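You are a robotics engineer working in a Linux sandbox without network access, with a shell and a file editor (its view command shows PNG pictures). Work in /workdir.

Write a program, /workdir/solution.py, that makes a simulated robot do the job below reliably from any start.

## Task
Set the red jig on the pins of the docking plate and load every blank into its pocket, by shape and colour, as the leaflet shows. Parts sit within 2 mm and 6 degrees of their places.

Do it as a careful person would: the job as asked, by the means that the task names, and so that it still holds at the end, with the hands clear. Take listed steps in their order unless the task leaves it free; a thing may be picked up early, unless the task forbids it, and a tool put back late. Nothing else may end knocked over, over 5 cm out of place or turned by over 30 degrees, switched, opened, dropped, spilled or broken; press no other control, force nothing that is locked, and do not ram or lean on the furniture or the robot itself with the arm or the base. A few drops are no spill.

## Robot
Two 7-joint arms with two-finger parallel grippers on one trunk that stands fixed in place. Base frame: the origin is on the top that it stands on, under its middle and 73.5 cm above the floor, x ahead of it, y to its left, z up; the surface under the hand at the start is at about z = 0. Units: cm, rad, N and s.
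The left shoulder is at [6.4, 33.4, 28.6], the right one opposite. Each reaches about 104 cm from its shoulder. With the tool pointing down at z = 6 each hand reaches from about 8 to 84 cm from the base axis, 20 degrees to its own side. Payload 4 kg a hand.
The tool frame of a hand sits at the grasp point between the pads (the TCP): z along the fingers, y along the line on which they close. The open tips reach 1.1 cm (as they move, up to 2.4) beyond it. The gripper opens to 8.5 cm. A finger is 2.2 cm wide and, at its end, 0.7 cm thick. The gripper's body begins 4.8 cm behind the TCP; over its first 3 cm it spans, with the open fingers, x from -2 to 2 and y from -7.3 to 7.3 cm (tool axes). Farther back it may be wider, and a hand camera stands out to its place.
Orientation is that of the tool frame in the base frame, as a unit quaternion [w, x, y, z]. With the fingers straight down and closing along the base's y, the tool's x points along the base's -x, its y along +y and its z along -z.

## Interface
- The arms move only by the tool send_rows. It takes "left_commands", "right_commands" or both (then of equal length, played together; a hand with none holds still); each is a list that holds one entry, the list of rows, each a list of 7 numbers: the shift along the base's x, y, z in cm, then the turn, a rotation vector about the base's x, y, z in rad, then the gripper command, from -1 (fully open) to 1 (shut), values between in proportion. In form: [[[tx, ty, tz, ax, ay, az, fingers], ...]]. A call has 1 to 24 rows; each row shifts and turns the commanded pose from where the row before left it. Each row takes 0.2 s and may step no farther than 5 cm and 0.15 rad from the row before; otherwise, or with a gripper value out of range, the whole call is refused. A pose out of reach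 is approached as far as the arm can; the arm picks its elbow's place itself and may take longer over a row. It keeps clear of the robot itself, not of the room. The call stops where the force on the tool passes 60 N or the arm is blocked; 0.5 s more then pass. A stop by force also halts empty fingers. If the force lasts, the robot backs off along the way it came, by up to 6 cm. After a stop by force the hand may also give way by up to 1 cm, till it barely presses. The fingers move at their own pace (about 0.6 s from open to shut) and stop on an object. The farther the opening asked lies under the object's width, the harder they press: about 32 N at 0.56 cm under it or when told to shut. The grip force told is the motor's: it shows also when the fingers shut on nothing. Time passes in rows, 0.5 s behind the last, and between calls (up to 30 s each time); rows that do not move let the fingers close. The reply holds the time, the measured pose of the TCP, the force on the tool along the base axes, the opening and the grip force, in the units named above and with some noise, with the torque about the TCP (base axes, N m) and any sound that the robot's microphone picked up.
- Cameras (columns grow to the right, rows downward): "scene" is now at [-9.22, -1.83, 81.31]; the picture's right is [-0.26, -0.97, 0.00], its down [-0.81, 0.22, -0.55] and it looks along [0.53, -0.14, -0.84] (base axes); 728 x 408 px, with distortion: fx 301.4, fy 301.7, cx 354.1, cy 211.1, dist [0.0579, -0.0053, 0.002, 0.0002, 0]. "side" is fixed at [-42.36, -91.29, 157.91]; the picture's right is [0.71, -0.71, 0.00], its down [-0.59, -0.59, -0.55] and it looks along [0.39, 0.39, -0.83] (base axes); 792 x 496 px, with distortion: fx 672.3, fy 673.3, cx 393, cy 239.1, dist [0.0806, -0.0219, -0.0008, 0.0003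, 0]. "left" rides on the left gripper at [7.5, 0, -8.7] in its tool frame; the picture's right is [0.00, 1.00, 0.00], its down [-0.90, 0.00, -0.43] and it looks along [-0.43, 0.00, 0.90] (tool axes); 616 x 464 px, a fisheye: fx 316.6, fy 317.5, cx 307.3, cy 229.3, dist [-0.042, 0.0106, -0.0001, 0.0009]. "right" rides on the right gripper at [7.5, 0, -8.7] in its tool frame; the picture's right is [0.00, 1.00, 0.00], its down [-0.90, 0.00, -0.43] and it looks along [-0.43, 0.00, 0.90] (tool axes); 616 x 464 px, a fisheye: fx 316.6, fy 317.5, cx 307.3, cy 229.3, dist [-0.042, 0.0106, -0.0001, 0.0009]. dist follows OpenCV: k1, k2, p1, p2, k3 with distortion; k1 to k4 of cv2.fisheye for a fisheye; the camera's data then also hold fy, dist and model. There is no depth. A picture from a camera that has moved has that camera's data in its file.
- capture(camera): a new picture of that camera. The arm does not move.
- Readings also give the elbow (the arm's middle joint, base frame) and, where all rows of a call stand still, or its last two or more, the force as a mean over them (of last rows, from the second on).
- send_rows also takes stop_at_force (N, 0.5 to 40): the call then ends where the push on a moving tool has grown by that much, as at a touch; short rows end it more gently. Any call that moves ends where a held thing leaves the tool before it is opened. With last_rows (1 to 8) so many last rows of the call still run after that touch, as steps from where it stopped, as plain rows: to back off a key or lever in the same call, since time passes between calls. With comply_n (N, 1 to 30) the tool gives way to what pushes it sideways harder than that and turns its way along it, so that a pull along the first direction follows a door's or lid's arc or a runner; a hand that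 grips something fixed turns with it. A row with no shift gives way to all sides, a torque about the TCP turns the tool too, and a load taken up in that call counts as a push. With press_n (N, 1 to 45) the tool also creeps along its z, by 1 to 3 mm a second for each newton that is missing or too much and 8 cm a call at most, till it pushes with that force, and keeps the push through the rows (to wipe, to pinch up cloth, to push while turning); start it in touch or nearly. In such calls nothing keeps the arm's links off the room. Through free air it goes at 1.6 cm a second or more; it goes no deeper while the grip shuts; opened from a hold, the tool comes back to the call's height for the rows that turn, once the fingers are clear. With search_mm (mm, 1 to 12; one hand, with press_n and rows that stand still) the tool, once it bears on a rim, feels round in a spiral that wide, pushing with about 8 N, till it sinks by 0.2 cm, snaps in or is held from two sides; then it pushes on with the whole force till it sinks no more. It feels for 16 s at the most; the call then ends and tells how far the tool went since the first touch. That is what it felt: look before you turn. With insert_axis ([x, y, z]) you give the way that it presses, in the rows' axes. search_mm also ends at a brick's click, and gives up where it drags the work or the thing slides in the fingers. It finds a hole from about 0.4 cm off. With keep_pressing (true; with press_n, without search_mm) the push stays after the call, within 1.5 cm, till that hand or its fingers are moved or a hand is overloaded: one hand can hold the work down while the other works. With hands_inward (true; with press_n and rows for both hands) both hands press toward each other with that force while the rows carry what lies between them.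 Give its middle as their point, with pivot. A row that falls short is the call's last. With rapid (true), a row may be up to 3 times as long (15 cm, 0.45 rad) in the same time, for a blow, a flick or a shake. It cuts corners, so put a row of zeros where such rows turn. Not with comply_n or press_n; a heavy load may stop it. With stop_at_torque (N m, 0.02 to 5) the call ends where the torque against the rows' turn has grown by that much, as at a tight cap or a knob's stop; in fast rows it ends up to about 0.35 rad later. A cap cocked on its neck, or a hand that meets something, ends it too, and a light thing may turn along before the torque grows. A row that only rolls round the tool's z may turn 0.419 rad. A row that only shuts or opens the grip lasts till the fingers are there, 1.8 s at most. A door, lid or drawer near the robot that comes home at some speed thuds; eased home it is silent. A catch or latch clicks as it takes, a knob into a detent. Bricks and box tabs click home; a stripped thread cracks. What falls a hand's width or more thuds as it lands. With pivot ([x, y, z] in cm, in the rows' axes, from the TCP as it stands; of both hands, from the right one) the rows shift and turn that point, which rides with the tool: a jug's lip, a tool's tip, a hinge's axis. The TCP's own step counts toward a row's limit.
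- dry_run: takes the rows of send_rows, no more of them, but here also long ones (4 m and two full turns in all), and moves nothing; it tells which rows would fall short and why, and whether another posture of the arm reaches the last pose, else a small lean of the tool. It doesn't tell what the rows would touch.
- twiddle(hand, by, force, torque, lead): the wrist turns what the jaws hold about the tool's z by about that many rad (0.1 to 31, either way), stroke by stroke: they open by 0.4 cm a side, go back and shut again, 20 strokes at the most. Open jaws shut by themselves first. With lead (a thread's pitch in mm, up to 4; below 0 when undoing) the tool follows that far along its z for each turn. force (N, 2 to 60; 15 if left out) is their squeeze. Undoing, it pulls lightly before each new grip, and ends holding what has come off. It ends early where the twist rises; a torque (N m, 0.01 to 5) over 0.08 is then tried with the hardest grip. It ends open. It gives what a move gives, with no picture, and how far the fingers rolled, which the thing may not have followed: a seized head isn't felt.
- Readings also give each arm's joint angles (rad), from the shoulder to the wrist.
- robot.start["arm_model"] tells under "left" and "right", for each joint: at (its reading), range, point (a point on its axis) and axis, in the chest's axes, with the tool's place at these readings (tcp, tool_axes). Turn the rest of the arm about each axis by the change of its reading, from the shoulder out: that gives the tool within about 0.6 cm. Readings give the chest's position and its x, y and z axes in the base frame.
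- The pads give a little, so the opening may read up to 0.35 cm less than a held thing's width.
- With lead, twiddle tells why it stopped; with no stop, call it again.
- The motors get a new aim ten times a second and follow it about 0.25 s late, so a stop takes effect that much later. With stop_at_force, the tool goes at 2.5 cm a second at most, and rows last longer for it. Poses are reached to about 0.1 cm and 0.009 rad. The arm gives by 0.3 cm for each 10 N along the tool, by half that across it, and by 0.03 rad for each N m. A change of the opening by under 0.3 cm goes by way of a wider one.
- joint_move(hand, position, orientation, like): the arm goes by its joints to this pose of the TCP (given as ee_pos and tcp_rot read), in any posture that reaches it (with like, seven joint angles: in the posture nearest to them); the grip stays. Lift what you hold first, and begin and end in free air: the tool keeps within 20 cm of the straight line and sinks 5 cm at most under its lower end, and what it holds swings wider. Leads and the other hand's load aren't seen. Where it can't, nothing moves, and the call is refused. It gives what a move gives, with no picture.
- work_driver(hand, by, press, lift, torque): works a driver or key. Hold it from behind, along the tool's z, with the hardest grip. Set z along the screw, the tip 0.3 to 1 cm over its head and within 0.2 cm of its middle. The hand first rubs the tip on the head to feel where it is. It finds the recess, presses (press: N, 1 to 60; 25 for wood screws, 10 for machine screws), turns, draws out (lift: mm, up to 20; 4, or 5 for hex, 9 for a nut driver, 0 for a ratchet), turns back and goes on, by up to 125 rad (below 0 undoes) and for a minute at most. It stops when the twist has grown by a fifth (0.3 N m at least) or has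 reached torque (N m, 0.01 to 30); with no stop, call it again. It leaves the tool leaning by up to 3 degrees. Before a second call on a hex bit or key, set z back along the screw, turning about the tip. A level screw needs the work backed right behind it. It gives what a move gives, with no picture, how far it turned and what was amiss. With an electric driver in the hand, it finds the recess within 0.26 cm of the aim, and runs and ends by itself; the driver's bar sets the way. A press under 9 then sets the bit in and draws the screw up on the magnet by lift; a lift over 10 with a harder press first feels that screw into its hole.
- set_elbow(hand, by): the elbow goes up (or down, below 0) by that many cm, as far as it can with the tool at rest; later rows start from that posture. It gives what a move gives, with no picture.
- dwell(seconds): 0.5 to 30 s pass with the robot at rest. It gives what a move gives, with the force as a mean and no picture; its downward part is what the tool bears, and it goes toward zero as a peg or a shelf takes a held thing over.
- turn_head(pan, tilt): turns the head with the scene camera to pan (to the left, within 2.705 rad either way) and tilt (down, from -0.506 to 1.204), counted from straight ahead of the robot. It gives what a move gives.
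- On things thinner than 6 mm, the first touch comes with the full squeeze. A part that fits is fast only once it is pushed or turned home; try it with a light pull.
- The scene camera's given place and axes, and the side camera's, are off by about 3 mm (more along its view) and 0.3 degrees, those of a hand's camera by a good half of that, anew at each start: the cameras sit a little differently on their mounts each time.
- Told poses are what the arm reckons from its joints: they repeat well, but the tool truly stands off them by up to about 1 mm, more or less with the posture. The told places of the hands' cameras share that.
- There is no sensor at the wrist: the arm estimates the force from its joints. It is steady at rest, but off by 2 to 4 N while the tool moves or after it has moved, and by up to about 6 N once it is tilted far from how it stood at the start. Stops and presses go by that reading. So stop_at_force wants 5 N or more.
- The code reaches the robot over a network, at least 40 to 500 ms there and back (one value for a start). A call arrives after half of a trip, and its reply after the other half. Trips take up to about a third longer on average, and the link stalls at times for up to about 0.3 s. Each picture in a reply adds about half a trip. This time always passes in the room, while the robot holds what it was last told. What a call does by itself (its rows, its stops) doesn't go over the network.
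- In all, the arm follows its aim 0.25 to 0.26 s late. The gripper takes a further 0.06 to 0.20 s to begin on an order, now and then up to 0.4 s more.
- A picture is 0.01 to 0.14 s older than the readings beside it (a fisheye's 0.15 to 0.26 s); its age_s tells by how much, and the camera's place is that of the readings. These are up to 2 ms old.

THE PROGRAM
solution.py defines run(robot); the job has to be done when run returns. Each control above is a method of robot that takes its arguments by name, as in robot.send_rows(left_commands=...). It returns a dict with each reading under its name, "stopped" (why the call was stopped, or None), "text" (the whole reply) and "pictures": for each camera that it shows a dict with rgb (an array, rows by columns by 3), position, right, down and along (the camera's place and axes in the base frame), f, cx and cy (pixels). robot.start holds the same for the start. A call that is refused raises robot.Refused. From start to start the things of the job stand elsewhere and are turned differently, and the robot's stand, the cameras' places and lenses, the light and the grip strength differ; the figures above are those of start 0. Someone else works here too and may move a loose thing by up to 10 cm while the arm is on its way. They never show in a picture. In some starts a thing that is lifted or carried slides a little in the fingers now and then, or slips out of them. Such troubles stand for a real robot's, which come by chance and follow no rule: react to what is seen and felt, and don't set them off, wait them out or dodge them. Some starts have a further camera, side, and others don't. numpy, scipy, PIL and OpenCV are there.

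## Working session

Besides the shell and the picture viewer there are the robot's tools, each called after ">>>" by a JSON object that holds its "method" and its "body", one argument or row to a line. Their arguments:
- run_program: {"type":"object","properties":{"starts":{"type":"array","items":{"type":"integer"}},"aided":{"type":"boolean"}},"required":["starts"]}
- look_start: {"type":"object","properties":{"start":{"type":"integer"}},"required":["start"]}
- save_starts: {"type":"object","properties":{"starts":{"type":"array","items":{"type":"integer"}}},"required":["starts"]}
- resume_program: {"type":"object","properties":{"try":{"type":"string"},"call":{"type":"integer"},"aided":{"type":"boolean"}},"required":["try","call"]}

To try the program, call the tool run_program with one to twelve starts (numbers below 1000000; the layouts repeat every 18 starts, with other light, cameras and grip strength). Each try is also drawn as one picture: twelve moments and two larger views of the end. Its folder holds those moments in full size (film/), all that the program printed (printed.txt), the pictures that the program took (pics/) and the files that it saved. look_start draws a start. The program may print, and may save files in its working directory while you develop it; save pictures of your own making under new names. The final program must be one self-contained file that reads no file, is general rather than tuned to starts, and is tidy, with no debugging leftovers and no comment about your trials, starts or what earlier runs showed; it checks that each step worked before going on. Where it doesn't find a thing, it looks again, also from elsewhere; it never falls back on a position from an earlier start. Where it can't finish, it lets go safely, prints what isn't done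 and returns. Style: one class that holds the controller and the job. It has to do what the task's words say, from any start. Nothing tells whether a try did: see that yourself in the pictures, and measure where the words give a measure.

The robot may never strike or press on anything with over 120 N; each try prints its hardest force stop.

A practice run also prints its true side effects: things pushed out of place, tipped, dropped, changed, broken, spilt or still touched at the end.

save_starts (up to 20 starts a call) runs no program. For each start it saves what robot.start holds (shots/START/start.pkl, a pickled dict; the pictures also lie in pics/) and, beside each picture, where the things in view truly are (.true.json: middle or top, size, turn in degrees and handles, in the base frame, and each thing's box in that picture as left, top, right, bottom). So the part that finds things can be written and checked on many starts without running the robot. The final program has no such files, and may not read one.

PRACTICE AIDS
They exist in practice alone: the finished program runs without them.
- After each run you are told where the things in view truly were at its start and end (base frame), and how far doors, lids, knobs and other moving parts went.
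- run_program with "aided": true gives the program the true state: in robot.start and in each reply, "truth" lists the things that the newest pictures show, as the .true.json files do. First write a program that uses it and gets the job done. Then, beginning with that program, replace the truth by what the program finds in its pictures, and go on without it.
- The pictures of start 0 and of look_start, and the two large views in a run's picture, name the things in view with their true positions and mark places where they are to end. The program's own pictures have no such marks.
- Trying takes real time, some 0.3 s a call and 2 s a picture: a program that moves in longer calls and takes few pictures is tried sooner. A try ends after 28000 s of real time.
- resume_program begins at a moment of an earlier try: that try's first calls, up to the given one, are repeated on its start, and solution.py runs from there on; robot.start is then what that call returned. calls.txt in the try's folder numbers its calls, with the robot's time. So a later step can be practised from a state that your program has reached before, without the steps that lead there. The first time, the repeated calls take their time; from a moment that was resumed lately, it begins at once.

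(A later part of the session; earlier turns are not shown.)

View /workdir/dev/s1.png

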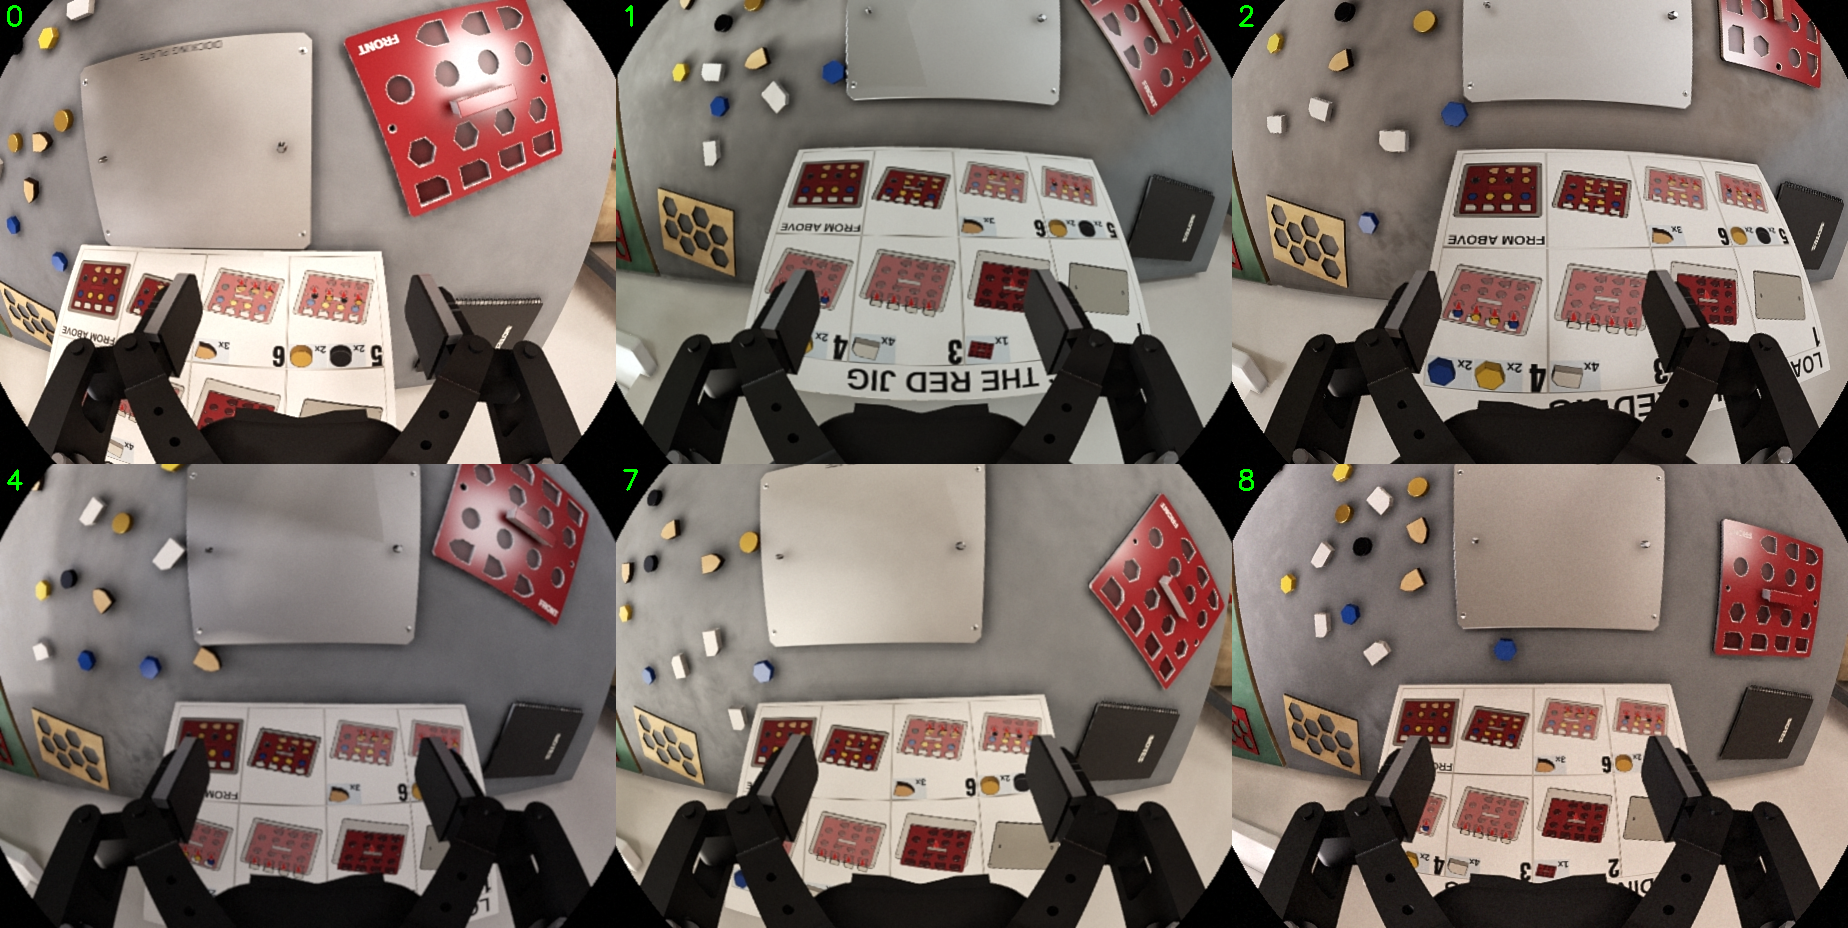

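View /workdir/dev/s3.png

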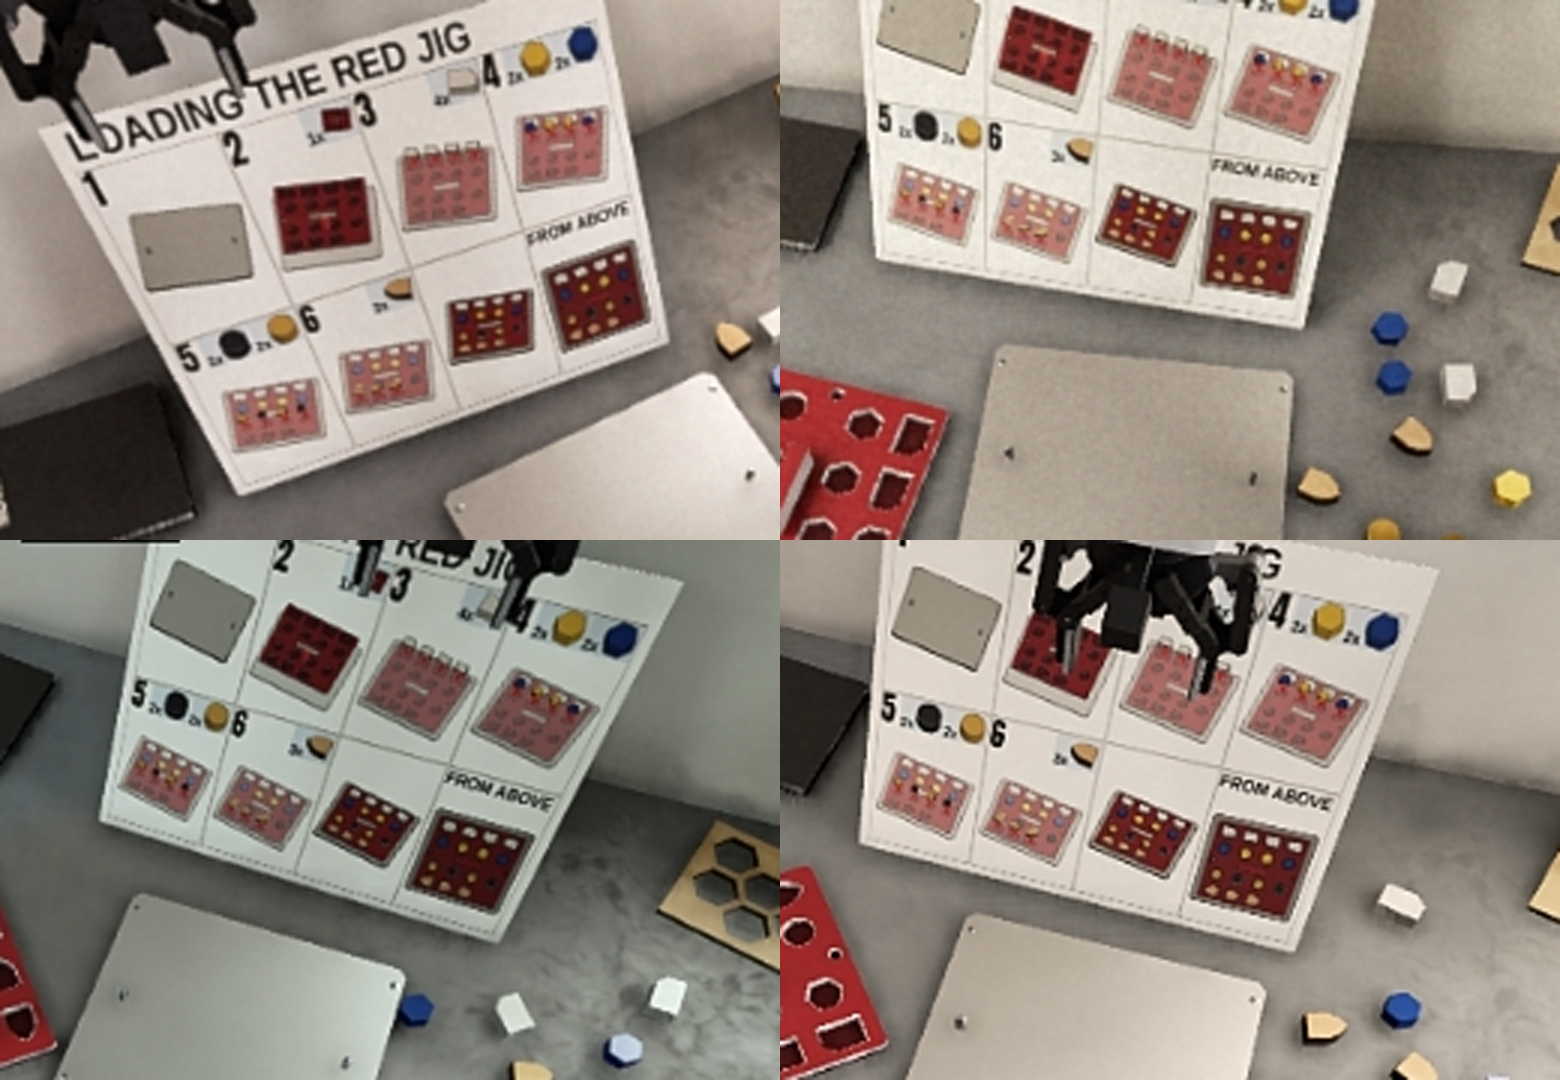

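```bash
cd /workdir; cat > dev/base.py <<'E'
import numpy as np, pickle, time
from scipy.spatial.transform import Rotation as Rot
def down(yaw, pitch=0.0):
    return Rot.from_euler('z',yaw).as_matrix()@Rot.from_euler('y',pitch).as_matrix()@np.diag([-1.,1,-1])
class B:
    def __init__(s,robot):
        s.r=robot; s.last=robot.start; s.g={'left':-1,'right':-1}; s.n=0
    def pose(s,h):
        q=s.last[h+'_tcp_rot']; return np.array(s.last[h+'_ee_pos'],float),Rot.from_quat([*q[1:],q[0]]).as_matrix()
    def rows(s,h,p,R,step=4.5):
        p0,R0=s.pose(h); d=np.array(p)-p0; w=Rot.from_matrix(R@R0.T).as_rotvec()
        n=int(max(1,np.ceil(np.linalg.norm(d)/step),np.ceil(np.linalg.norm(w)/0.14)))
        return [[*(d/n),*(w/n),s.g[h]] for _ in range(n)]
    def send(s,h,rows,**k):
        for i in range(0,len(rows),24):
            t=time.time()
            s.last=s.r.send_rows(**{h+'_commands':[[[float(x) for x in r] for r in rows[i:i+24]]]},**k)
            print('send',h,len(rows),'t',s.last['time_s'],s.last[h+'_ee_pos'],s.last[h+'_tcp_rot'],'F',s.last[h+'_contact_force'],'w',s.last[h+'_grip_width'],s.last['stopped'],list(s.last.get('pictures',{})),'real %.2f'%(time.time()-t))
            if s.last['stopped']: break
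        return s.last
    def move(s,h,p,R,step=4.5,**k): return s.send(h,s.rows(h,p,R,step),**k)
    def grip(s,h,g):
        s.g[h]=g; return s.send(h,[[0,0,0,0,0,0,g]])
    def cap(s,c,tag=''):
        t=time.time()
        r=s.r.capture(camera=c); s.n+=1
        pickle.dump(dict(r),open(f'cap{s.n:03d}_{c}_{tag}.pkl','wb'))
        print('cap',s.n,c,tag,r['time_s'],'real %.2f'%(time.time()-t))
        return r
E
cat dev/base.py > solution.py; cat >> solution.py <<'E'
def run(robot):
    b=B(robot)
    print([a for a in dir(robot) if not a.startswith('_')])
    r=b.move('left',[37,5,24],down(0)); print(r['text']); print(list(r))
    r=b.cap('left'); print(r['text']); print(list(r))
    print(robot.dry_run(left_commands=[[[0,0,-5,0,0,0,-1],[-30,0,0,0,0,0,-1],[-10,0,0,0,0,0,-1]]]))
    # jig views
    J=np.array([29.3,18.4]); jy=np.radians(24)
    for yaw,z in ((jy,16),(jy,9),(jy+np.pi/2,9),(jy-np.pi/2,9),(jy-np.pi/2,16)):
        b.move('left',[*(J+3*np.array([np.cos(yaw),np.sin(yaw)])),z],down(yaw)); b.cap('left','jig')
    for dx,dy in ((5,6),(5,-6),(-5,-6),(-5,6)):
        c,s=np.cos(jy),np.sin(jy)
        dx+=4
        b.move('left',[J[0]+c*dx-s*dy,J[1]+s*dx+c*dy,7],down(jy)); b.cap('left','jigclose')
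    b.move('left',[40,-12,16],down(-0.35)); b.cap('left','plate')
    b.move('left',[42,-3,6],down(-0.35)); b.cap('left','pinL')
    b.move('left',[35,-23,6],down(-0.35)); b.cap('left','pinR')
    b.move('left',[35,-15,16],down(-0.35,-0.5)); b.cap('left','leaf')
    b.move('left',[42,-25,14],down(-0.35,-0.4)); b.cap('left','leaf')
    b.move('left',[46,-12,16],down(-0.35,-0.5)); b.cap('left','leaf')
    b.move('left',[35,20,25],down(0))
    b.move('right',[38,-48,22],down(0)); b.cap('right','blanks')
    b.move('right',[36,-48,10],down(0)); b.cap('right','blanks')
    b.move('right',[34.5,-52,5],down(0)); b.cap('right','white')
    b.move('right',[39.2,-42.2,5],down(0)); b.cap('right','shield')
    b.cap('scene')
E
```

```text
(no output)
```

>>> {"method": "run_program", "body": {
  "starts": [0],
  "aided": true
}}

```text
start 0: the program crashed; ended at 1 s after 2 calls; force stops 0; side effects: none; picture: runs/002_start0/film.png
truly, at the start (base frame, cm): red jig middle [29.3, 18.4, 1.7], turned -66.0 degrees; white name blank middle [44.4, -64.1, 0.7], turned -76.0 degrees; white name blank middle [15.7, -28.2, 0.7], turned -90.0 degrees; white name blank middle [59.8, -39.4, 0.7], turned 38.0 degrees; white name blank middle [34.5, -52.0, 0.7], turned 137.0 degrees; blue hexagon blank middle [51.3, -40.1, 0.7], turned 26.0 degrees; yellow hexagon blank middle [20.8, -65.5, 0.7], turned 95.0 degrees; yellow hexagon blank middle [18.1, -34.2, 0.7], turned -102.0 degrees; blue hexagon blank middle [44.8, -50.8, 0.7], turned 152.0 degrees; gold round blank middle [31.2, -44.1, 0.7], turned 131.0 degrees; black round blank middle [16.5, -42.4, 0.7], turned 142.0 degrees; gold round blank middle [30.1, -31.8, 0.7], turned -87.0 degrees; black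 round blank middle [26.9, -54.9, 0.7], turned 77.0 degrees; beech shield blank middle [39.2, -42.2, 0.7], turned -21.0 degrees; beech shield blank middle [11.2, -54.7, 0.7], turned -79.0 degrees; beech shield blank middle [32.3, -36.8, 0.7], turned 81.0 degrees
truly, at the end (base frame, cm): red jig middle [29.3, 18.4, 1.7], turned -66.0 degrees; white name blank middle [44.4, -64.1, 0.7], turned -76.0 degrees; white name blank middle [15.7, -28.2, 0.7], turned -90.0 degrees; white name blank middle [59.8, -39.4, 0.7], turned 38.0 degrees; white name blank middle [34.5, -52.0, 0.7], turned 137.0 degrees; blue hexagon blank middle [51.3, -40.1, 0.7], turned 26.0 degrees; yellow hexagon blank middle [20.8, -65.5, 0.7], turned 95.0 degrees; yellow hexagon blank middle [18.1, -34.2, 0.7], turned -102.0 degrees; blue hexagon blank middle [44.8, -50.8, 0.7], turned 152.0 degrees; gold round blank middle [31.2, -44.1, 0.7], turned 131.0 degrees; black round blank middle [16.5, -42.4, 0.7], turned 142.0 degrees; gold round blank middle [30.1, -31.8, 0.7], turned -87.0 degrees; black round blank middle [26.9, -54.9, 0.7], turned 77.0 degrees; beech shield blank middle [39.2, -42.2, 0.7], turned -21.0 degrees; beech shield blank middle [11.2, -54.7, 0.7], turned -79.0 degrees; beech shield blank middle [32.3, -36.8, 0.7], turned 81.0 degrees
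['Refused', 'start']
send left 2 t 1.0 [36.97, 5.08, 23.95] [0.0, 0.0, 1.0, -0.002] F [3.2, -0.1, 1.5] w 8.53 None [] real 0.73
time_s: 1.0
left_ee_pos: [36.97, 5.08, 23.95]
left_tcp_rot: [0.0, 0.0, 1.0, -0.002]
left_contact_force: [3.2, -0.1, 1.5]
left_torque: [-0.01, 0.3, 0.15]
left_grip_width: 8.53
left_grip_force: 0.1
left_joint angles: [0.677, 0.325, -0.07, 1.695, 0.023, 1.121, 2.389]
left_elbow: [16.7, 25.08, 68.5]
right_ee_pos: [42.04, -64.23, 24.86]
right_tcp_rot: [0.001, -0.001, 1.0, 0.0]
right_contact_force: [0.0, 0.4, -0.2]
right_torque: [-0.07, 0.02, -0.01]
right_grip_width: 8.53
right_grip_force: 0.0
right_joint angles: [-0.611, 0.445, 0.162, 1.478, -0.075, 1.223, -2.358]
right_elbow: [20.62, -43.89, 66.48]
left joints allow a turn about the tool's z of: [0.698, -6.283]
chest position: [0.01, -0.0, 28.57]
chest axes: [[1.0, 0.0, 0.0], [0.0, 1.0, 0.0], [0.0, 0.0, 1.0]]
head pan, tilt: [-0.264, 0.991]
['stopped', 'text', 'time_s', 'left_ee_pos', 'left_tcp_rot', 'left_contact_force', 'left_torque', 'left_grip_width', 'left_grip_force', 'left_joint angles', 'left_elbow', 'right_ee_pos', 'right_tcp_rot', 'right_contact_force', 'right_torque', 'right_grip_width', 'right_grip_force', 'right_joint angles', 'right_elbow', "left joints allow a turn about the tool's z of", 'chest position', 'chest axes', 'head pan, tilt', 'truth', 'pictures']
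Traceback (most recent call last):
  File "solution.py", line 34, in run
    r=b.cap('left'); print(r['text']); print(list(r))
  File "solution.py", line 28, in cap
    print('cap',s.n,c,tag,r['time_s'],'real %.2f'%(time.time()-t))
                          ~^^^^^^^^^^
KeyError: 'time_s'
```

```bash
cd /workdir; sed -i "s/print('cap',s.n,c,tag,r\['time_s'\],/print('cap',s.n,c,tag,/; s/pickle.dump(dict(r),/pickle.dump(dict(r,last=s.last),/" dev/base.py
cat dev/base.py > solution.py; cat >> solution.py <<'E'
def run(robot):
    b=B(robot)
    r=b.move('left',[37,5,24],down(0))
    r=b.cap('left'); print(r['text']); print(list(r))
    print(robot.dry_run(left_commands=[[[0,0,-5,0,0,0,-1],[-30,0,0,0,0,0,-1],[-10,0,0,0,0,0,-1]]]))
    print(robot.dry_run(left_commands=[[[0,0,0,0,0,-1.5,-1]]]))
    # jig views
    J=np.array([29.3,18.4]); jy=np.radians(24)
    for yaw,z in ((jy,16),(jy,9),(jy+np.pi/2,9),(jy+np.pi,9),(jy+np.pi,16),(jy+np.pi/2,16)):
        b.move('left',[*(J+3*np.array([np.cos(yaw),np.sin(yaw)])),z],down(yaw)); b.cap('left','jig')
    for dx,dy in ((5,6),(5,-6),(-5,-6),(-5,6)):
        c,s=np.cos(jy),np.sin(jy)
        dx+=4
        b.move('left',[J[0]+c*dx-s*dy,J[1]+s*dx+c*dy,7],down(jy)); b.cap('left','jigclose')
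    b.move('left',[40,-12,16],down(-0.35)); b.cap('left','plate')
    b.move('left',[42,-3,6],down(-0.35)); b.cap('left','pinL')
    b.move('left',[35,-23,6],down(-0.35)); b.cap('left','pinR')
    b.move('left',[35,-15,16],down(-0.35,-0.5)); b.cap('left','leaf')
    b.move('left',[42,-25,14],down(-0.35,-0.4)); b.cap('left','leaf')
    b.move('left',[46,-12,16],down(-0.35,-0.5)); b.cap('left','leaf')
    b.move('left',[35,20,25],down(0))
    b.move('right',[38,-48,22],down(0)); b.cap('right','blanks')
    b.move('right',[36,-48,10],down(0)); b.cap('right','blanks')
    b.move('right',[34.5,-52,5],down(0)); b.cap('right','white')
    b.move('right',[39.2,-42.2,5],down(0)); b.cap('right','shield')
    b.cap('scene')
E
```

```text
(no output)
```

>>> {"method": "run_program", "body": {
  "starts": [0],
  "aided": true
}}

```text
start 0: the program ran to its end; ended at 42 s after 46 calls; force stops 0; side effects: none; picture: runs/003_start0/film.png
truly, at the start (base frame, cm): red jig middle [29.3, 18.4, 1.7], turned -66.0 degrees; white name blank middle [44.4, -64.1, 0.7], turned -76.0 degrees; white name blank middle [15.7, -28.2, 0.7], turned -90.0 degrees; white name blank middle [59.8, -39.4, 0.7], turned 38.0 degrees; white name blank middle [34.5, -52.0, 0.7], turned 137.0 degrees; blue hexagon blank middle [51.3, -40.1, 0.7], turned 26.0 degrees; yellow hexagon blank middle [20.8, -65.5, 0.7], turned 95.0 degrees; yellow hexagon blank middle [18.1, -34.2, 0.7], turned -102.0 degrees; blue hexagon blank middle [44.8, -50.8, 0.7], turned 152.0 degrees; gold round blank middle [31.2, -44.1, 0.7], turned 131.0 degrees; black round blank middle [16.5, -42.4, 0.7], turned 142.0 degrees; gold round blank middle [30.1, -31.8, 0.7], turned -87.0 degrees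; black round blank middle [26.9, -54.9, 0.7], turned 77.0 degrees; beech shield blank middle [39.2, -42.2, 0.7], turned -21.0 degrees; beech shield blank middle [11.2, -54.7, 0.7], turned -79.0 degrees; beech shield blank middle [32.3, -36.8, 0.7], turned 81.0 degrees
truly, at the end (base frame, cm): red jig middle [29.3, 18.4, 1.7], turned -66.0 degrees; white name blank middle [44.4, -64.1, 0.7], turned -76.0 degrees; white name blank middle [15.7, -28.2, 0.7], turned -90.0 degrees; white name blank middle [59.8, -39.4, 0.7], turned 38.0 degrees; white name blank middle [34.5, -52.0, 0.7], turned 137.0 degrees; blue hexagon blank middle [51.3, -40.1, 0.7], turned 26.0 degrees; yellow hexagon blank middle [20.8, -65.5, 0.7], turned 95.0 degrees; yellow hexagon blank middle [18.1, -34.2, 0.7], turned -102.0 degrees; blue hexagon blank middle [44.8, -50.8, 0.7], turned 152.0 degrees; gold round blank middle [31.2, -44.1, 0.7], turned 131.0 degrees; black round blank middle [16.5, -42.4, 0.7], turned 142.0 degrees; gold round blank middle [30.1, -31.8, 0.7], turned -87.0 degrees; black round blank middle [26.9, -54.9, 0.7], turned 77.0 degrees; beech shield blank middle [39.2, -42.2, 0.7], turned -21.0 degrees; beech shield blank middle [11.2, -54.7, 0.7], turned -79.0 degrees; beech shield blank middle [32.3, -36.8, 0.7], turned 81.0 degrees
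[0.001, 0.978, 0.21, 0.002] F [1.0, 0.4, 0.6] w 8.53 None [] real 1.75
cap 5 left jig real 1.93
send left 2 t 11.4 [26.47, 17.21, 15.88] [-0.001, 0.979, 0.205, 0.0] F [1.7, 0.1, 0.5] w 8.53 None [] real 0.68
cap 6 left jig real 1.84
send left 12 t 14.6 [28.04, 21.18, 16.04] [-0.001, 0.839, -0.545, 0.0] F [0.4, -1.1, 2.1] w 8.53 None [] real 1.56
cap 7 left jig real 2.43
send left 12 t 18.0 [35.15, 27.55, 7.05] [0.002, -0.207, 0.978, -0.001] F [0.5, -0.6, 1.4] w 8.53 None [] real 1.76
cap 8 left jigclose real 1.66
send left 3 t 19.5 [39.9, 16.51, 6.97] [0.001, -0.208, 0.978, 0.001] F [1.0, -1.7, 0.3] w 8.53 None [] real 0.99
cap 9 left jigclose real 1.60
send left 3 t 20.8 [30.86, 12.63, 7.02] [0.001, -0.208, 0.978, 0.0] F [1.1, -0.8, 1.8] w 8.53 None [] real 0.81
cap 10 left jigclose real 1.97
send left 3 t 23.4 [25.97, 23.34, 7.0] [-0.004, -0.208, 0.978, 0.0] F [0.5, -2.4, 1.7] w 8.53 None [] real 1.44
cap 11 left jigclose real 1.50
send left 9 t 26.2 [40.02, -12.03, 16.02] [0.0, 0.173, 0.985, 0.0] F [1.5, -2.2, 2.3] w 8.53 None [] real 1.86
cap 12 left plate real 1.97
send left 4 t 27.7 [41.91, -2.86, 5.94] [-0.001, 0.173, 0.985, -0.001] F [2.8, -0.4, 1.9] w 8.53 None [] real 0.83
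cap 13 left pinL real 1.38
send left 5 t 29.5 [34.98, -23.12, 6.06] [0.001, 0.174, 0.985, 0.003] F [1.5, 0.8, 0.8] w 8.53 None [] real 0.95
cap 14 left pinR real 1.32
send left 4 t 31.1 [35.06, -14.94, 16.13] [0.242, 0.17, 0.954, -0.046] F [2.3, 0.1, -0.1] w 8.53 None [] real 0.84
cap 15 left leaf real 1.36
send left 3 t 32.6 [42.01, -24.98, 13.85] [0.196, 0.172, 0.965, -0.033] F [1.0, 0.7, -0.6] w 8.53 None [] real 1.06
cap 16 left leaf real 1.26
send left 4 t 34.4 [45.97, -11.99, 16.09] [0.247, 0.167, 0.954, -0.043] F [1.7, 0.2, -0.5] w 8.53 None [] real 0.97
cap 17 left leaf real 1.30
send left 8 t 36.7 [35.04, 19.98, 24.95] [0.0, 0.004, 1.0, -0.003] F [3.7, 0.3, -0.1] w 8.53 None [] real 1.32
send right 4 t 38.2 [37.98, -48.02, 22.04] [0.001, -0.001, 1.0, -0.001] F [2.9, 2.4, -2.9] w 8.53 None [] real 1.33
cap 18 right blanks real 1.27
send right 3 t 39.6 [35.96, -47.97, 9.92] [-0.003, 0.0, 1.0, 0.002] F [1.6, 0.9, -0.4] w 8.53 None [] real 0.76
cap 19 right blanks real 1.29
send right 2 t 40.7 [34.53, -52.09, 4.99] [0.0, 0.0, 1.0, 0.001] F [2.4, 1.0, -1.5] w 8.53 None [] real 0.59
cap 20 right white real 1.20
send right 3 t 42.0 [39.27, -42.1, 5.03] [0.0, 0.001, 1.0, -0.003] F [-0.3, 0.8, -1.1] w 8.53 None [] real 0.76
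cap 21 right shield real 1.39
cap 22 scene  real 0.77
```

```bash
cd /workdir; ls runs/003_start0 runs/003_start0/*/ | head -100; head -c 3500 runs/003_start0/printed.txt; head -20 runs/003_start0/calls.txt
cat > dev/mont.py <<'E'
import sys,cv2,numpy as np,pickle
def load(f):
    if f.endswith('.pkl'):
        r=pickle.load(open(f,'rb')); return list(r['pictures'].values())[0]['rgb'][:,:,::-1].copy()
    return cv2.imread(f)
def mont(ims,nc,out):
    h=max(i.shape[0] for i in ims); w=max(i.shape[1] for i in ims); nr=(len(ims)+nc-1)//nc
    o=np.zeros((nr*h,nc*w,3),np.uint8)
    for k,im in enumerate(ims): o[k//nc*h:k//nc*h+im.shape[0],k%nc*w:k%nc*w+im.shape[1]]=im
    cv2.imwrite(out,o)
if __name__=='__main__':
    ims=[]
    for f in sys.argv[3:]:
        im=load(f); cv2.putText(im,f.split('/')[-1][:22],(5,im.shape[0]-8),0,0.5,(0,255,0),1); ims.append(im)
    mont(ims,int(sys.argv[2]),sys.argv[1])
E
R=runs/003_start0; python3 dev/mont.py dev/s1.png 3 $R/cap00[2-4]* $R/cap00[89]* $R/cap01[0]*; python3 dev/mont.py dev/s2.png 3 $R/cap01[2-7]*;  python3 dev/mont.py dev/s3.png 2 $R/cap01[89]* $R/cap02[01]*
```

```text
runs/003_start0:
calls.txt
cap001_left_.pkl
cap002_left_jig.pkl
cap003_left_jig.pkl
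cap004_left_jig.pkl
cap005_left_jig.pkl
cap006_left_jig.pkl
cap007_left_jig.pkl
cap008_left_jigclose.pkl
cap009_left_jigclose.pkl
cap010_left_jigclose.pkl
cap011_left_jigclose.pkl
cap012_left_plate.pkl
cap013_left_pinL.pkl
cap014_left_pinR.pkl
cap015_left_leaf.pkl
cap016_left_leaf.pkl
cap017_left_leaf.pkl
cap018_right_blanks.pkl
cap019_right_blanks.pkl
cap020_right_white.pkl
cap021_right_shield.pkl
cap022_scene_.pkl
film
film.png
pics
printed.txt
solution.py

runs/003_start0/film/:
00_0s.png
01_7s.png
02_15s.png
03_15s.png
04_21s.png
05_26s.png
06_31s.png
07_37s.png
08_42s.png
09_42s.png
10_42s.png
11_42s.png

runs/003_start0/pics/:
000_left.json
000_left.png
000_right.json
000_right.png
000_scene.json
000_scene.png
000_side.json
000_side.png
002_left.json
002_left.png
006_left.json
006_left.png
008_left.json
008_left.png
011_left.json
011_left.png
013_left.json
013_left.png
015_left.json
015_left.png
018_left.json
018_left.png
020_left.json
020_left.png
022_left.json
022_left.png
025_left.json
025_left.png
027_left.json
027_left.png
030_left.json
030_left.png
032_left.json
032_left.png
034_left.json
034_left.png
036_left.json
036_left.png
039_left.json
039_left.png
041_left.json
041_left.png
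045_right.json
045_right.png
047_right.json
047_right.png
049_right.json
049_right.png
052_right.json
052_right.png
053_scene.json
053_scene.png
send left 2 t 1.0 [36.99, 5.04, 24.0] [0.0, 0.0, 1.0, -0.002] F [3.4, -0.6, 1.8] w 8.53 None [] real 0.62
cap 1 left  real 1.38
taken
['stopped', 'text', 'taken', 'truth', 'pictures']
{'stopped': None, 'text': "left hand would fall short: row 3 (row 3: the arm would meet the robot's body; short by 6.0 cm and 0.0 rad; no clear posture reaches the last pose from here)", 'left hand would fall short': "row 3 (row 3: the arm would meet the robot's body; short by 6.0 cm and 0.0 rad; no clear posture reaches the last pose from here)", 'truth': [{'name': 'red jig', 'centre': [29.3, 18.4, 1.7], 'size': [24.4, 21.0, 3.4], 'yaw': -66.0, 'tilt': 0, 'foot_top_z': [0.0, 3.4]}, {'name': 'white name blank', 'centre': [44.4, -64.1, 0.7], 'size': [3.8, 2.6, 1.4], 'yaw': -76.0, 'tilt': 0, 'foot_top_z': [0.0, 1.4]}, {'name': 'white name blank', 'centre': [15.7, -28.2, 0.7], 'size': [3.8, 2.6, 1.4], 'yaw': -90.0, 'tilt': 0, 'foot_top_z': [0.0, 1.4]}, {'name': 'white name blank', 'centre': [59.8, -39.4, 0.7], 'size': [3.8, 2.6, 1.4], 'yaw': 38.0, 'tilt': 0, 'foot_top_z': [0.0, 1.4]}, {'name': 'white name blank', 'centre': [34.5, -52.0, 0.7], 'size': [3.8, 2.6, 1.4], 'yaw': 137.0, 'tilt': 0, 'foot_top_z': [0.0, 1.4]}, {'name': 'blue hexagon blank', 'centre': [51.3, -40.1, 0.7], 'size': [3.2, 2.8, 1.4], 'yaw': 26.0, 'tilt': 0, 'foot_top_z': [0.0, 1.4]}, {'name': 'yellow hexagon blank', 'centre': [20.8, -65.5, 0.7], 'size': [3.2, 2.8, 1.4], 'yaw': 95.0, 'tilt': 0, 'foot_top_z': [0.0, 1.4]}, {'name': 'yellow hexagon blank', 'centre': [18.1, -34.2, 0.7], 'size': [3.2, 2.8, 1.4], 'yaw': -102.0, 'tilt': 0, 'foot_top_z': [0.0, 1.4]}, {'name': 'blue hexagon blank',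 'centre': [44.8, -50.8, 0.7], 'size': [3.2, 2.8, 1.4], 'yaw': 152.0, 'tilt': 0, 'foot_top_z': [0.0, 1.4]}, {'name': 'gold round blank', 'centre': [31.2, -44.1, 0.7], 'size': [2.8, 2.8, 1.4], 'yaw': 131.0, 'tilt': 0, 'foot_top_z': [0.0, 1.4]}, {'name': 'black round blank', 'centre': [16.5, -42.4, 0.7], 'size': [2.8, 2.8, 1.4], 'yaw': 142.0, 'tilt': 0, 'foot_top_z': [0.0, 1.4]}, {'name': 'gold round blank', 'centre': [30.1, -31.8, 0.7], 'size': [2.8, 2.8, 1.4], 'yaw': -87.0, 'tilt': 0, 'foot_top_z': [0.0, 1.4]}, {'name': 'black round blank', 'centre': [26.9, -54.9, 0.7], 'size': [2.8, 2.8, 1.4], 'yaw': 77.0, 'tilt': 0, 'foot_top_z': [0.0, 1.4]}, {'name': 'beech shield blank', 'centre': [39.2, -42.2, 0.7], 'size': [3.6, 2.6, 1.4], 'yaw': -21.0, 'tilt': 0, 'foot_top_z': [0.0, 1.4]}, {'name': 'beech shield blank', 'centre': [11.2, -54.7, 0.7], 'size': [3.6, 2.6, 1.4], 'yaw': -79.0, 'tilt': 0, 'foot_top_z': [0.0, 1.4]}, {'name': 'beech shield blank', 'centre': [32.3, -36.8, 0.7], 'size': [3.6, 2.6, 1.4], 'yaw': 81.0, 'tilt': 0, 'foot_top_z': [0.0, 1.4]}], 'pictures': {}}
{'stopped': None, 'text': 'every row is in reach', 'every row is in reach': '', 'truth': [{'name': 'red jig', 'centre': [29.3, 18.4, 1.7], 'size': [24.4, 21.0, 3.4], 'yaw': -66.0, 'tilt': 0, 'foot_top_z': [0.0, 3.4]}, {'name': 'white name blank', 'centre': [44.4, -64.1, 0.7], 'size': [3.8, 2.6, 1.4], 'yaw': -76.0, 'tilt': 0, 'foot_top_z': [0.0, 1.4]}, {'name': 'white name blank', 'centre': [15.7, -28.2, 0.7], 'size': [3.8, 2.6, 1.4], 'yaw': -90.0, 'tilt': 0, 'foot_top_z': [0.0, 1.4]}, {'name': 'white name blank', 'centre': [59.8, -39.4, 0.7], 'size': [3.8, 2.6, 1.4], 'yaw': 38.0, 'tilt': 0, 'foot_top_z': [0.0, 1.4]}, {'name': 'white name blank', 'centre': [34.5, -52.0, 0.7], 'size': [3.8, 2.6, 1.4], 'yaw': 137.0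, 'tilt': 0, 'foot_top_z': [0.0, 11 1.0 s send_rows
2 1.1 s capture
3 1.2 s dry_run
4 1.3 s dry_run
5 2.8 s send_rows
6 2.9 s capture
7 4.0 s send_rows
8 4.1 s capture
9 7.1 s send_rows
10 7.2 s capture
11 10.2 s send_rows
12 10.3 s capture
13 11.4 s send_rows
14 11.5 s capture
15 14.6 s send_rows
16 14.7 s capture
17 18.0 s send_rows
18 18.1 s capture
19 19.5 s send_rows
20 19.6 s capture
```

View /workdir/dev/s1.png

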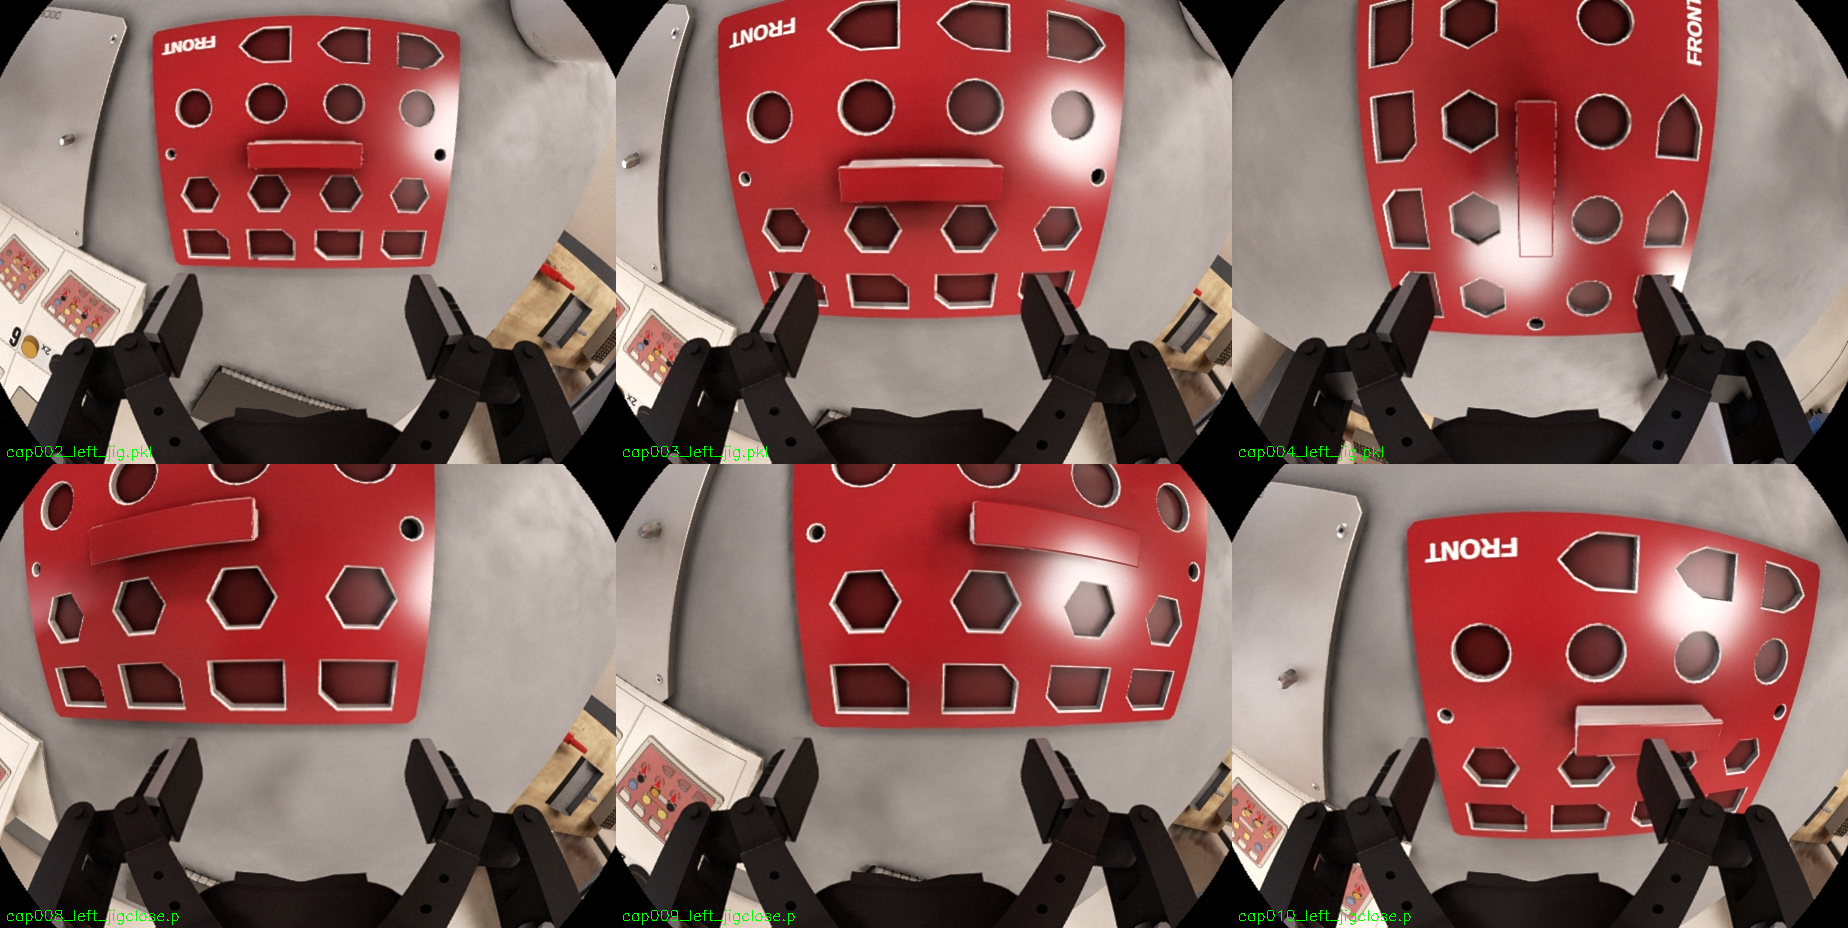

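View /workdir/dev/s2.png

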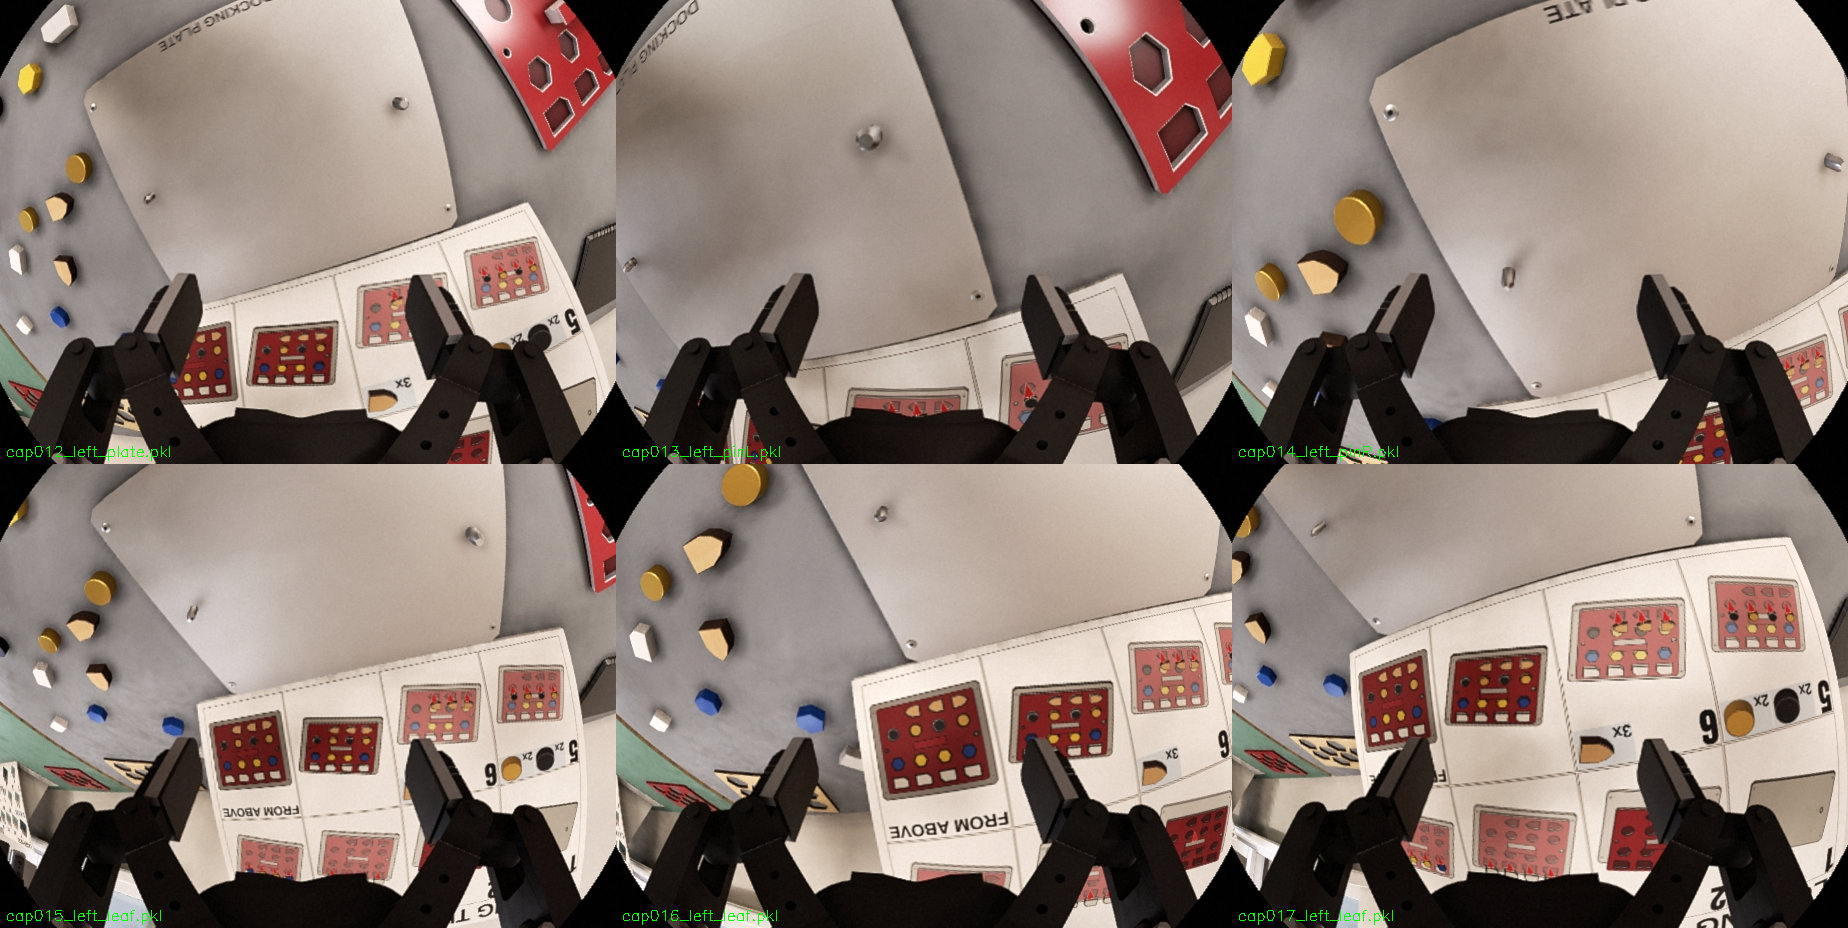

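View /workdir/dev/s3.png

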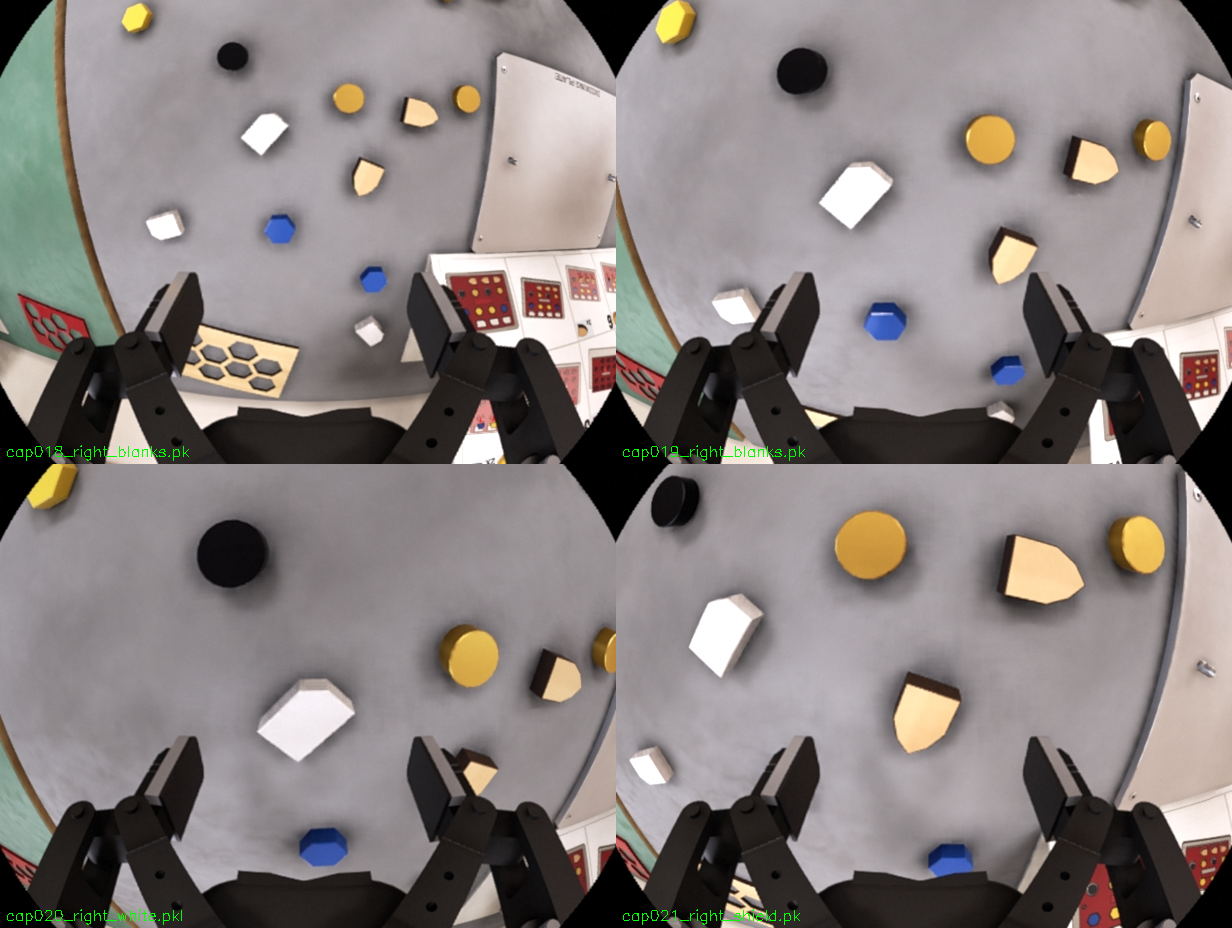

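```bash
cd /workdir; cat > dev/cam.py <<'E'
import numpy as np, cv2, pickle, glob
class Cam:
    def __init__(s,p):
        s.rgb=p['rgb']; s.pos=np.array(p['position'],float)
        R=np.array([p['right'],p['down'],p['along']],float); u,_,v=np.linalg.svd(R); s.R=u@v
        s.f=np.array([p['f'],p.get('fy',p['f'])]); s.c=np.array([p['cx'],p['cy']]); s.k=np.array(p['dist'],float); s.fish=p['model']=='fisheye'
    def project(s,P):
        q=(np.asarray(P,float)-s.pos)@s.R.T
        if s.fish:
            r=np.hypot(q[...,0],q[...,1])+1e-12; t=np.arctan2(r,q[...,2]); t2=t*t; k=s.k
            d=t*(1+t2*(k[0]+t2*(k[1]+t2*(k[2]+t2*k[3]))))
            return q[...,:2]*(d/r)[...,None]*s.f+s.c
        x=q[...,0]/q[...,2]; y=q[...,1]/q[...,2]; r2=x*x+y*y; k=s.k
        a=1+r2*(k[0]+r2*(k[1]+r2*k[4]))
        return np.stack([x*a+2*k[2]*x*y+k[3]*(r2+2*x*x),y*a+k[2]*(r2+2*y*y)+2*k[3]*x*y],-1)*s.f+s.c
    def ortho(s,c,yaw,z,w,h,res):
        X,Y=np.meshgrid((np.arange(int(round(w/res)))+.5)*res-w/2,h/2-(np.arange(int(round(h/res)))+.5)*res)
        co,si=np.cos(yaw),np.sin(yaw)
        uv=s.project(np.stack([c[0]+co*X-si*Y,c[1]+si*X+co*Y,np.full_like(X,z)],-1)).astype(np.float32)
        return cv2.remap(s.rgb,uv[...,0],uv[...,1],cv2.INTER_CUBIC)
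def cap(run,n):
    r=pickle.load(open(glob.glob(f'/workdir/runs/{run}/cap{n:03d}*')[0],'rb'))
    c=Cam(list(r['pictures'].values())[0]); c.r=r; return c
E
python3 - <<'E'
import sys; sys.path.insert(0,'dev')
from cam import *
cs=[cap('003_start0',n) for n in range(2,12)]
for z in np.arange(0.6,1.6,0.1):
    o=[c.ortho([29.3,18.4],np.radians(-66),z,22,18,0.05)[...,1].astype(np.float32) for c in (cs[0],cs[1],cs[4],cs[3])]
    o=[a-cv2.GaussianBlur(a,(0,0),5) for a in o]
    print(round(z,2),[np.round(np.array(cv2.phaseCorrelate(o[0],b)[0])*.05,3) for b in o[1:]], [round(cv2.phaseCorrelate(o[0],b)[1],2) for b in o[1:]])
o=cs[0].ortho([29.3,18.4],np.radians(-66),1.0,28,24,0.02)
cv2.imwrite('dev/s1.png',o[:,:,::-1])
E
```

```text
0.6 [array([-0.07 ,  0.018]), array([-0.455,  0.066]), array([-0.357,  0.169])] [0.83, 0.37, 0.54]
0.7 [array([-0.072,  0.019]), array([-0.452,  0.048]), array([-0.358,  0.099])] [0.87, 0.51, 0.63]
0.8 [array([-0.071,  0.018]), array([-0.45 ,  0.026]), array([-0.362,  0.053])] [0.92, 0.61, 0.49]
0.9 [array([-0.074,  0.02 ]), array([-0.45 ,  0.003]), array([-0.359,  0.018])] [0.94, 0.65, 0.56]
1.0 [array([-0.079,  0.022]), array([-0.45 , -0.026]), array([-0.366, -0.027])] [0.89, 0.62, 0.56]
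1.1 [array([-0.082,  0.021]), array([-0.455, -0.056]), array([-0.369, -0.072])] [0.85, 0.51, 0.42]
1.2 [array([-0.083,  0.021]), array([-0.453, -0.085]), array([-0.374, -0.106])] [0.84, 0.37, 0.57]
1.3 [array([-0.087,  0.02 ]), array([-0.485, -0.134]), array([-0.386, -0.166])] [0.79, 0.17, 0.45]
1.4 [array([-0.096,  0.016]), array([-0.439, -0.184]), array([-0.393, -0.22 ])] [0.69, 0.62, 0.4]
1.5 [array([-0.1  ,  0.015]), array([-0.436, -0.209]), array([-0.394, -0.281])] [0.65, 0.58, 0.41]
```

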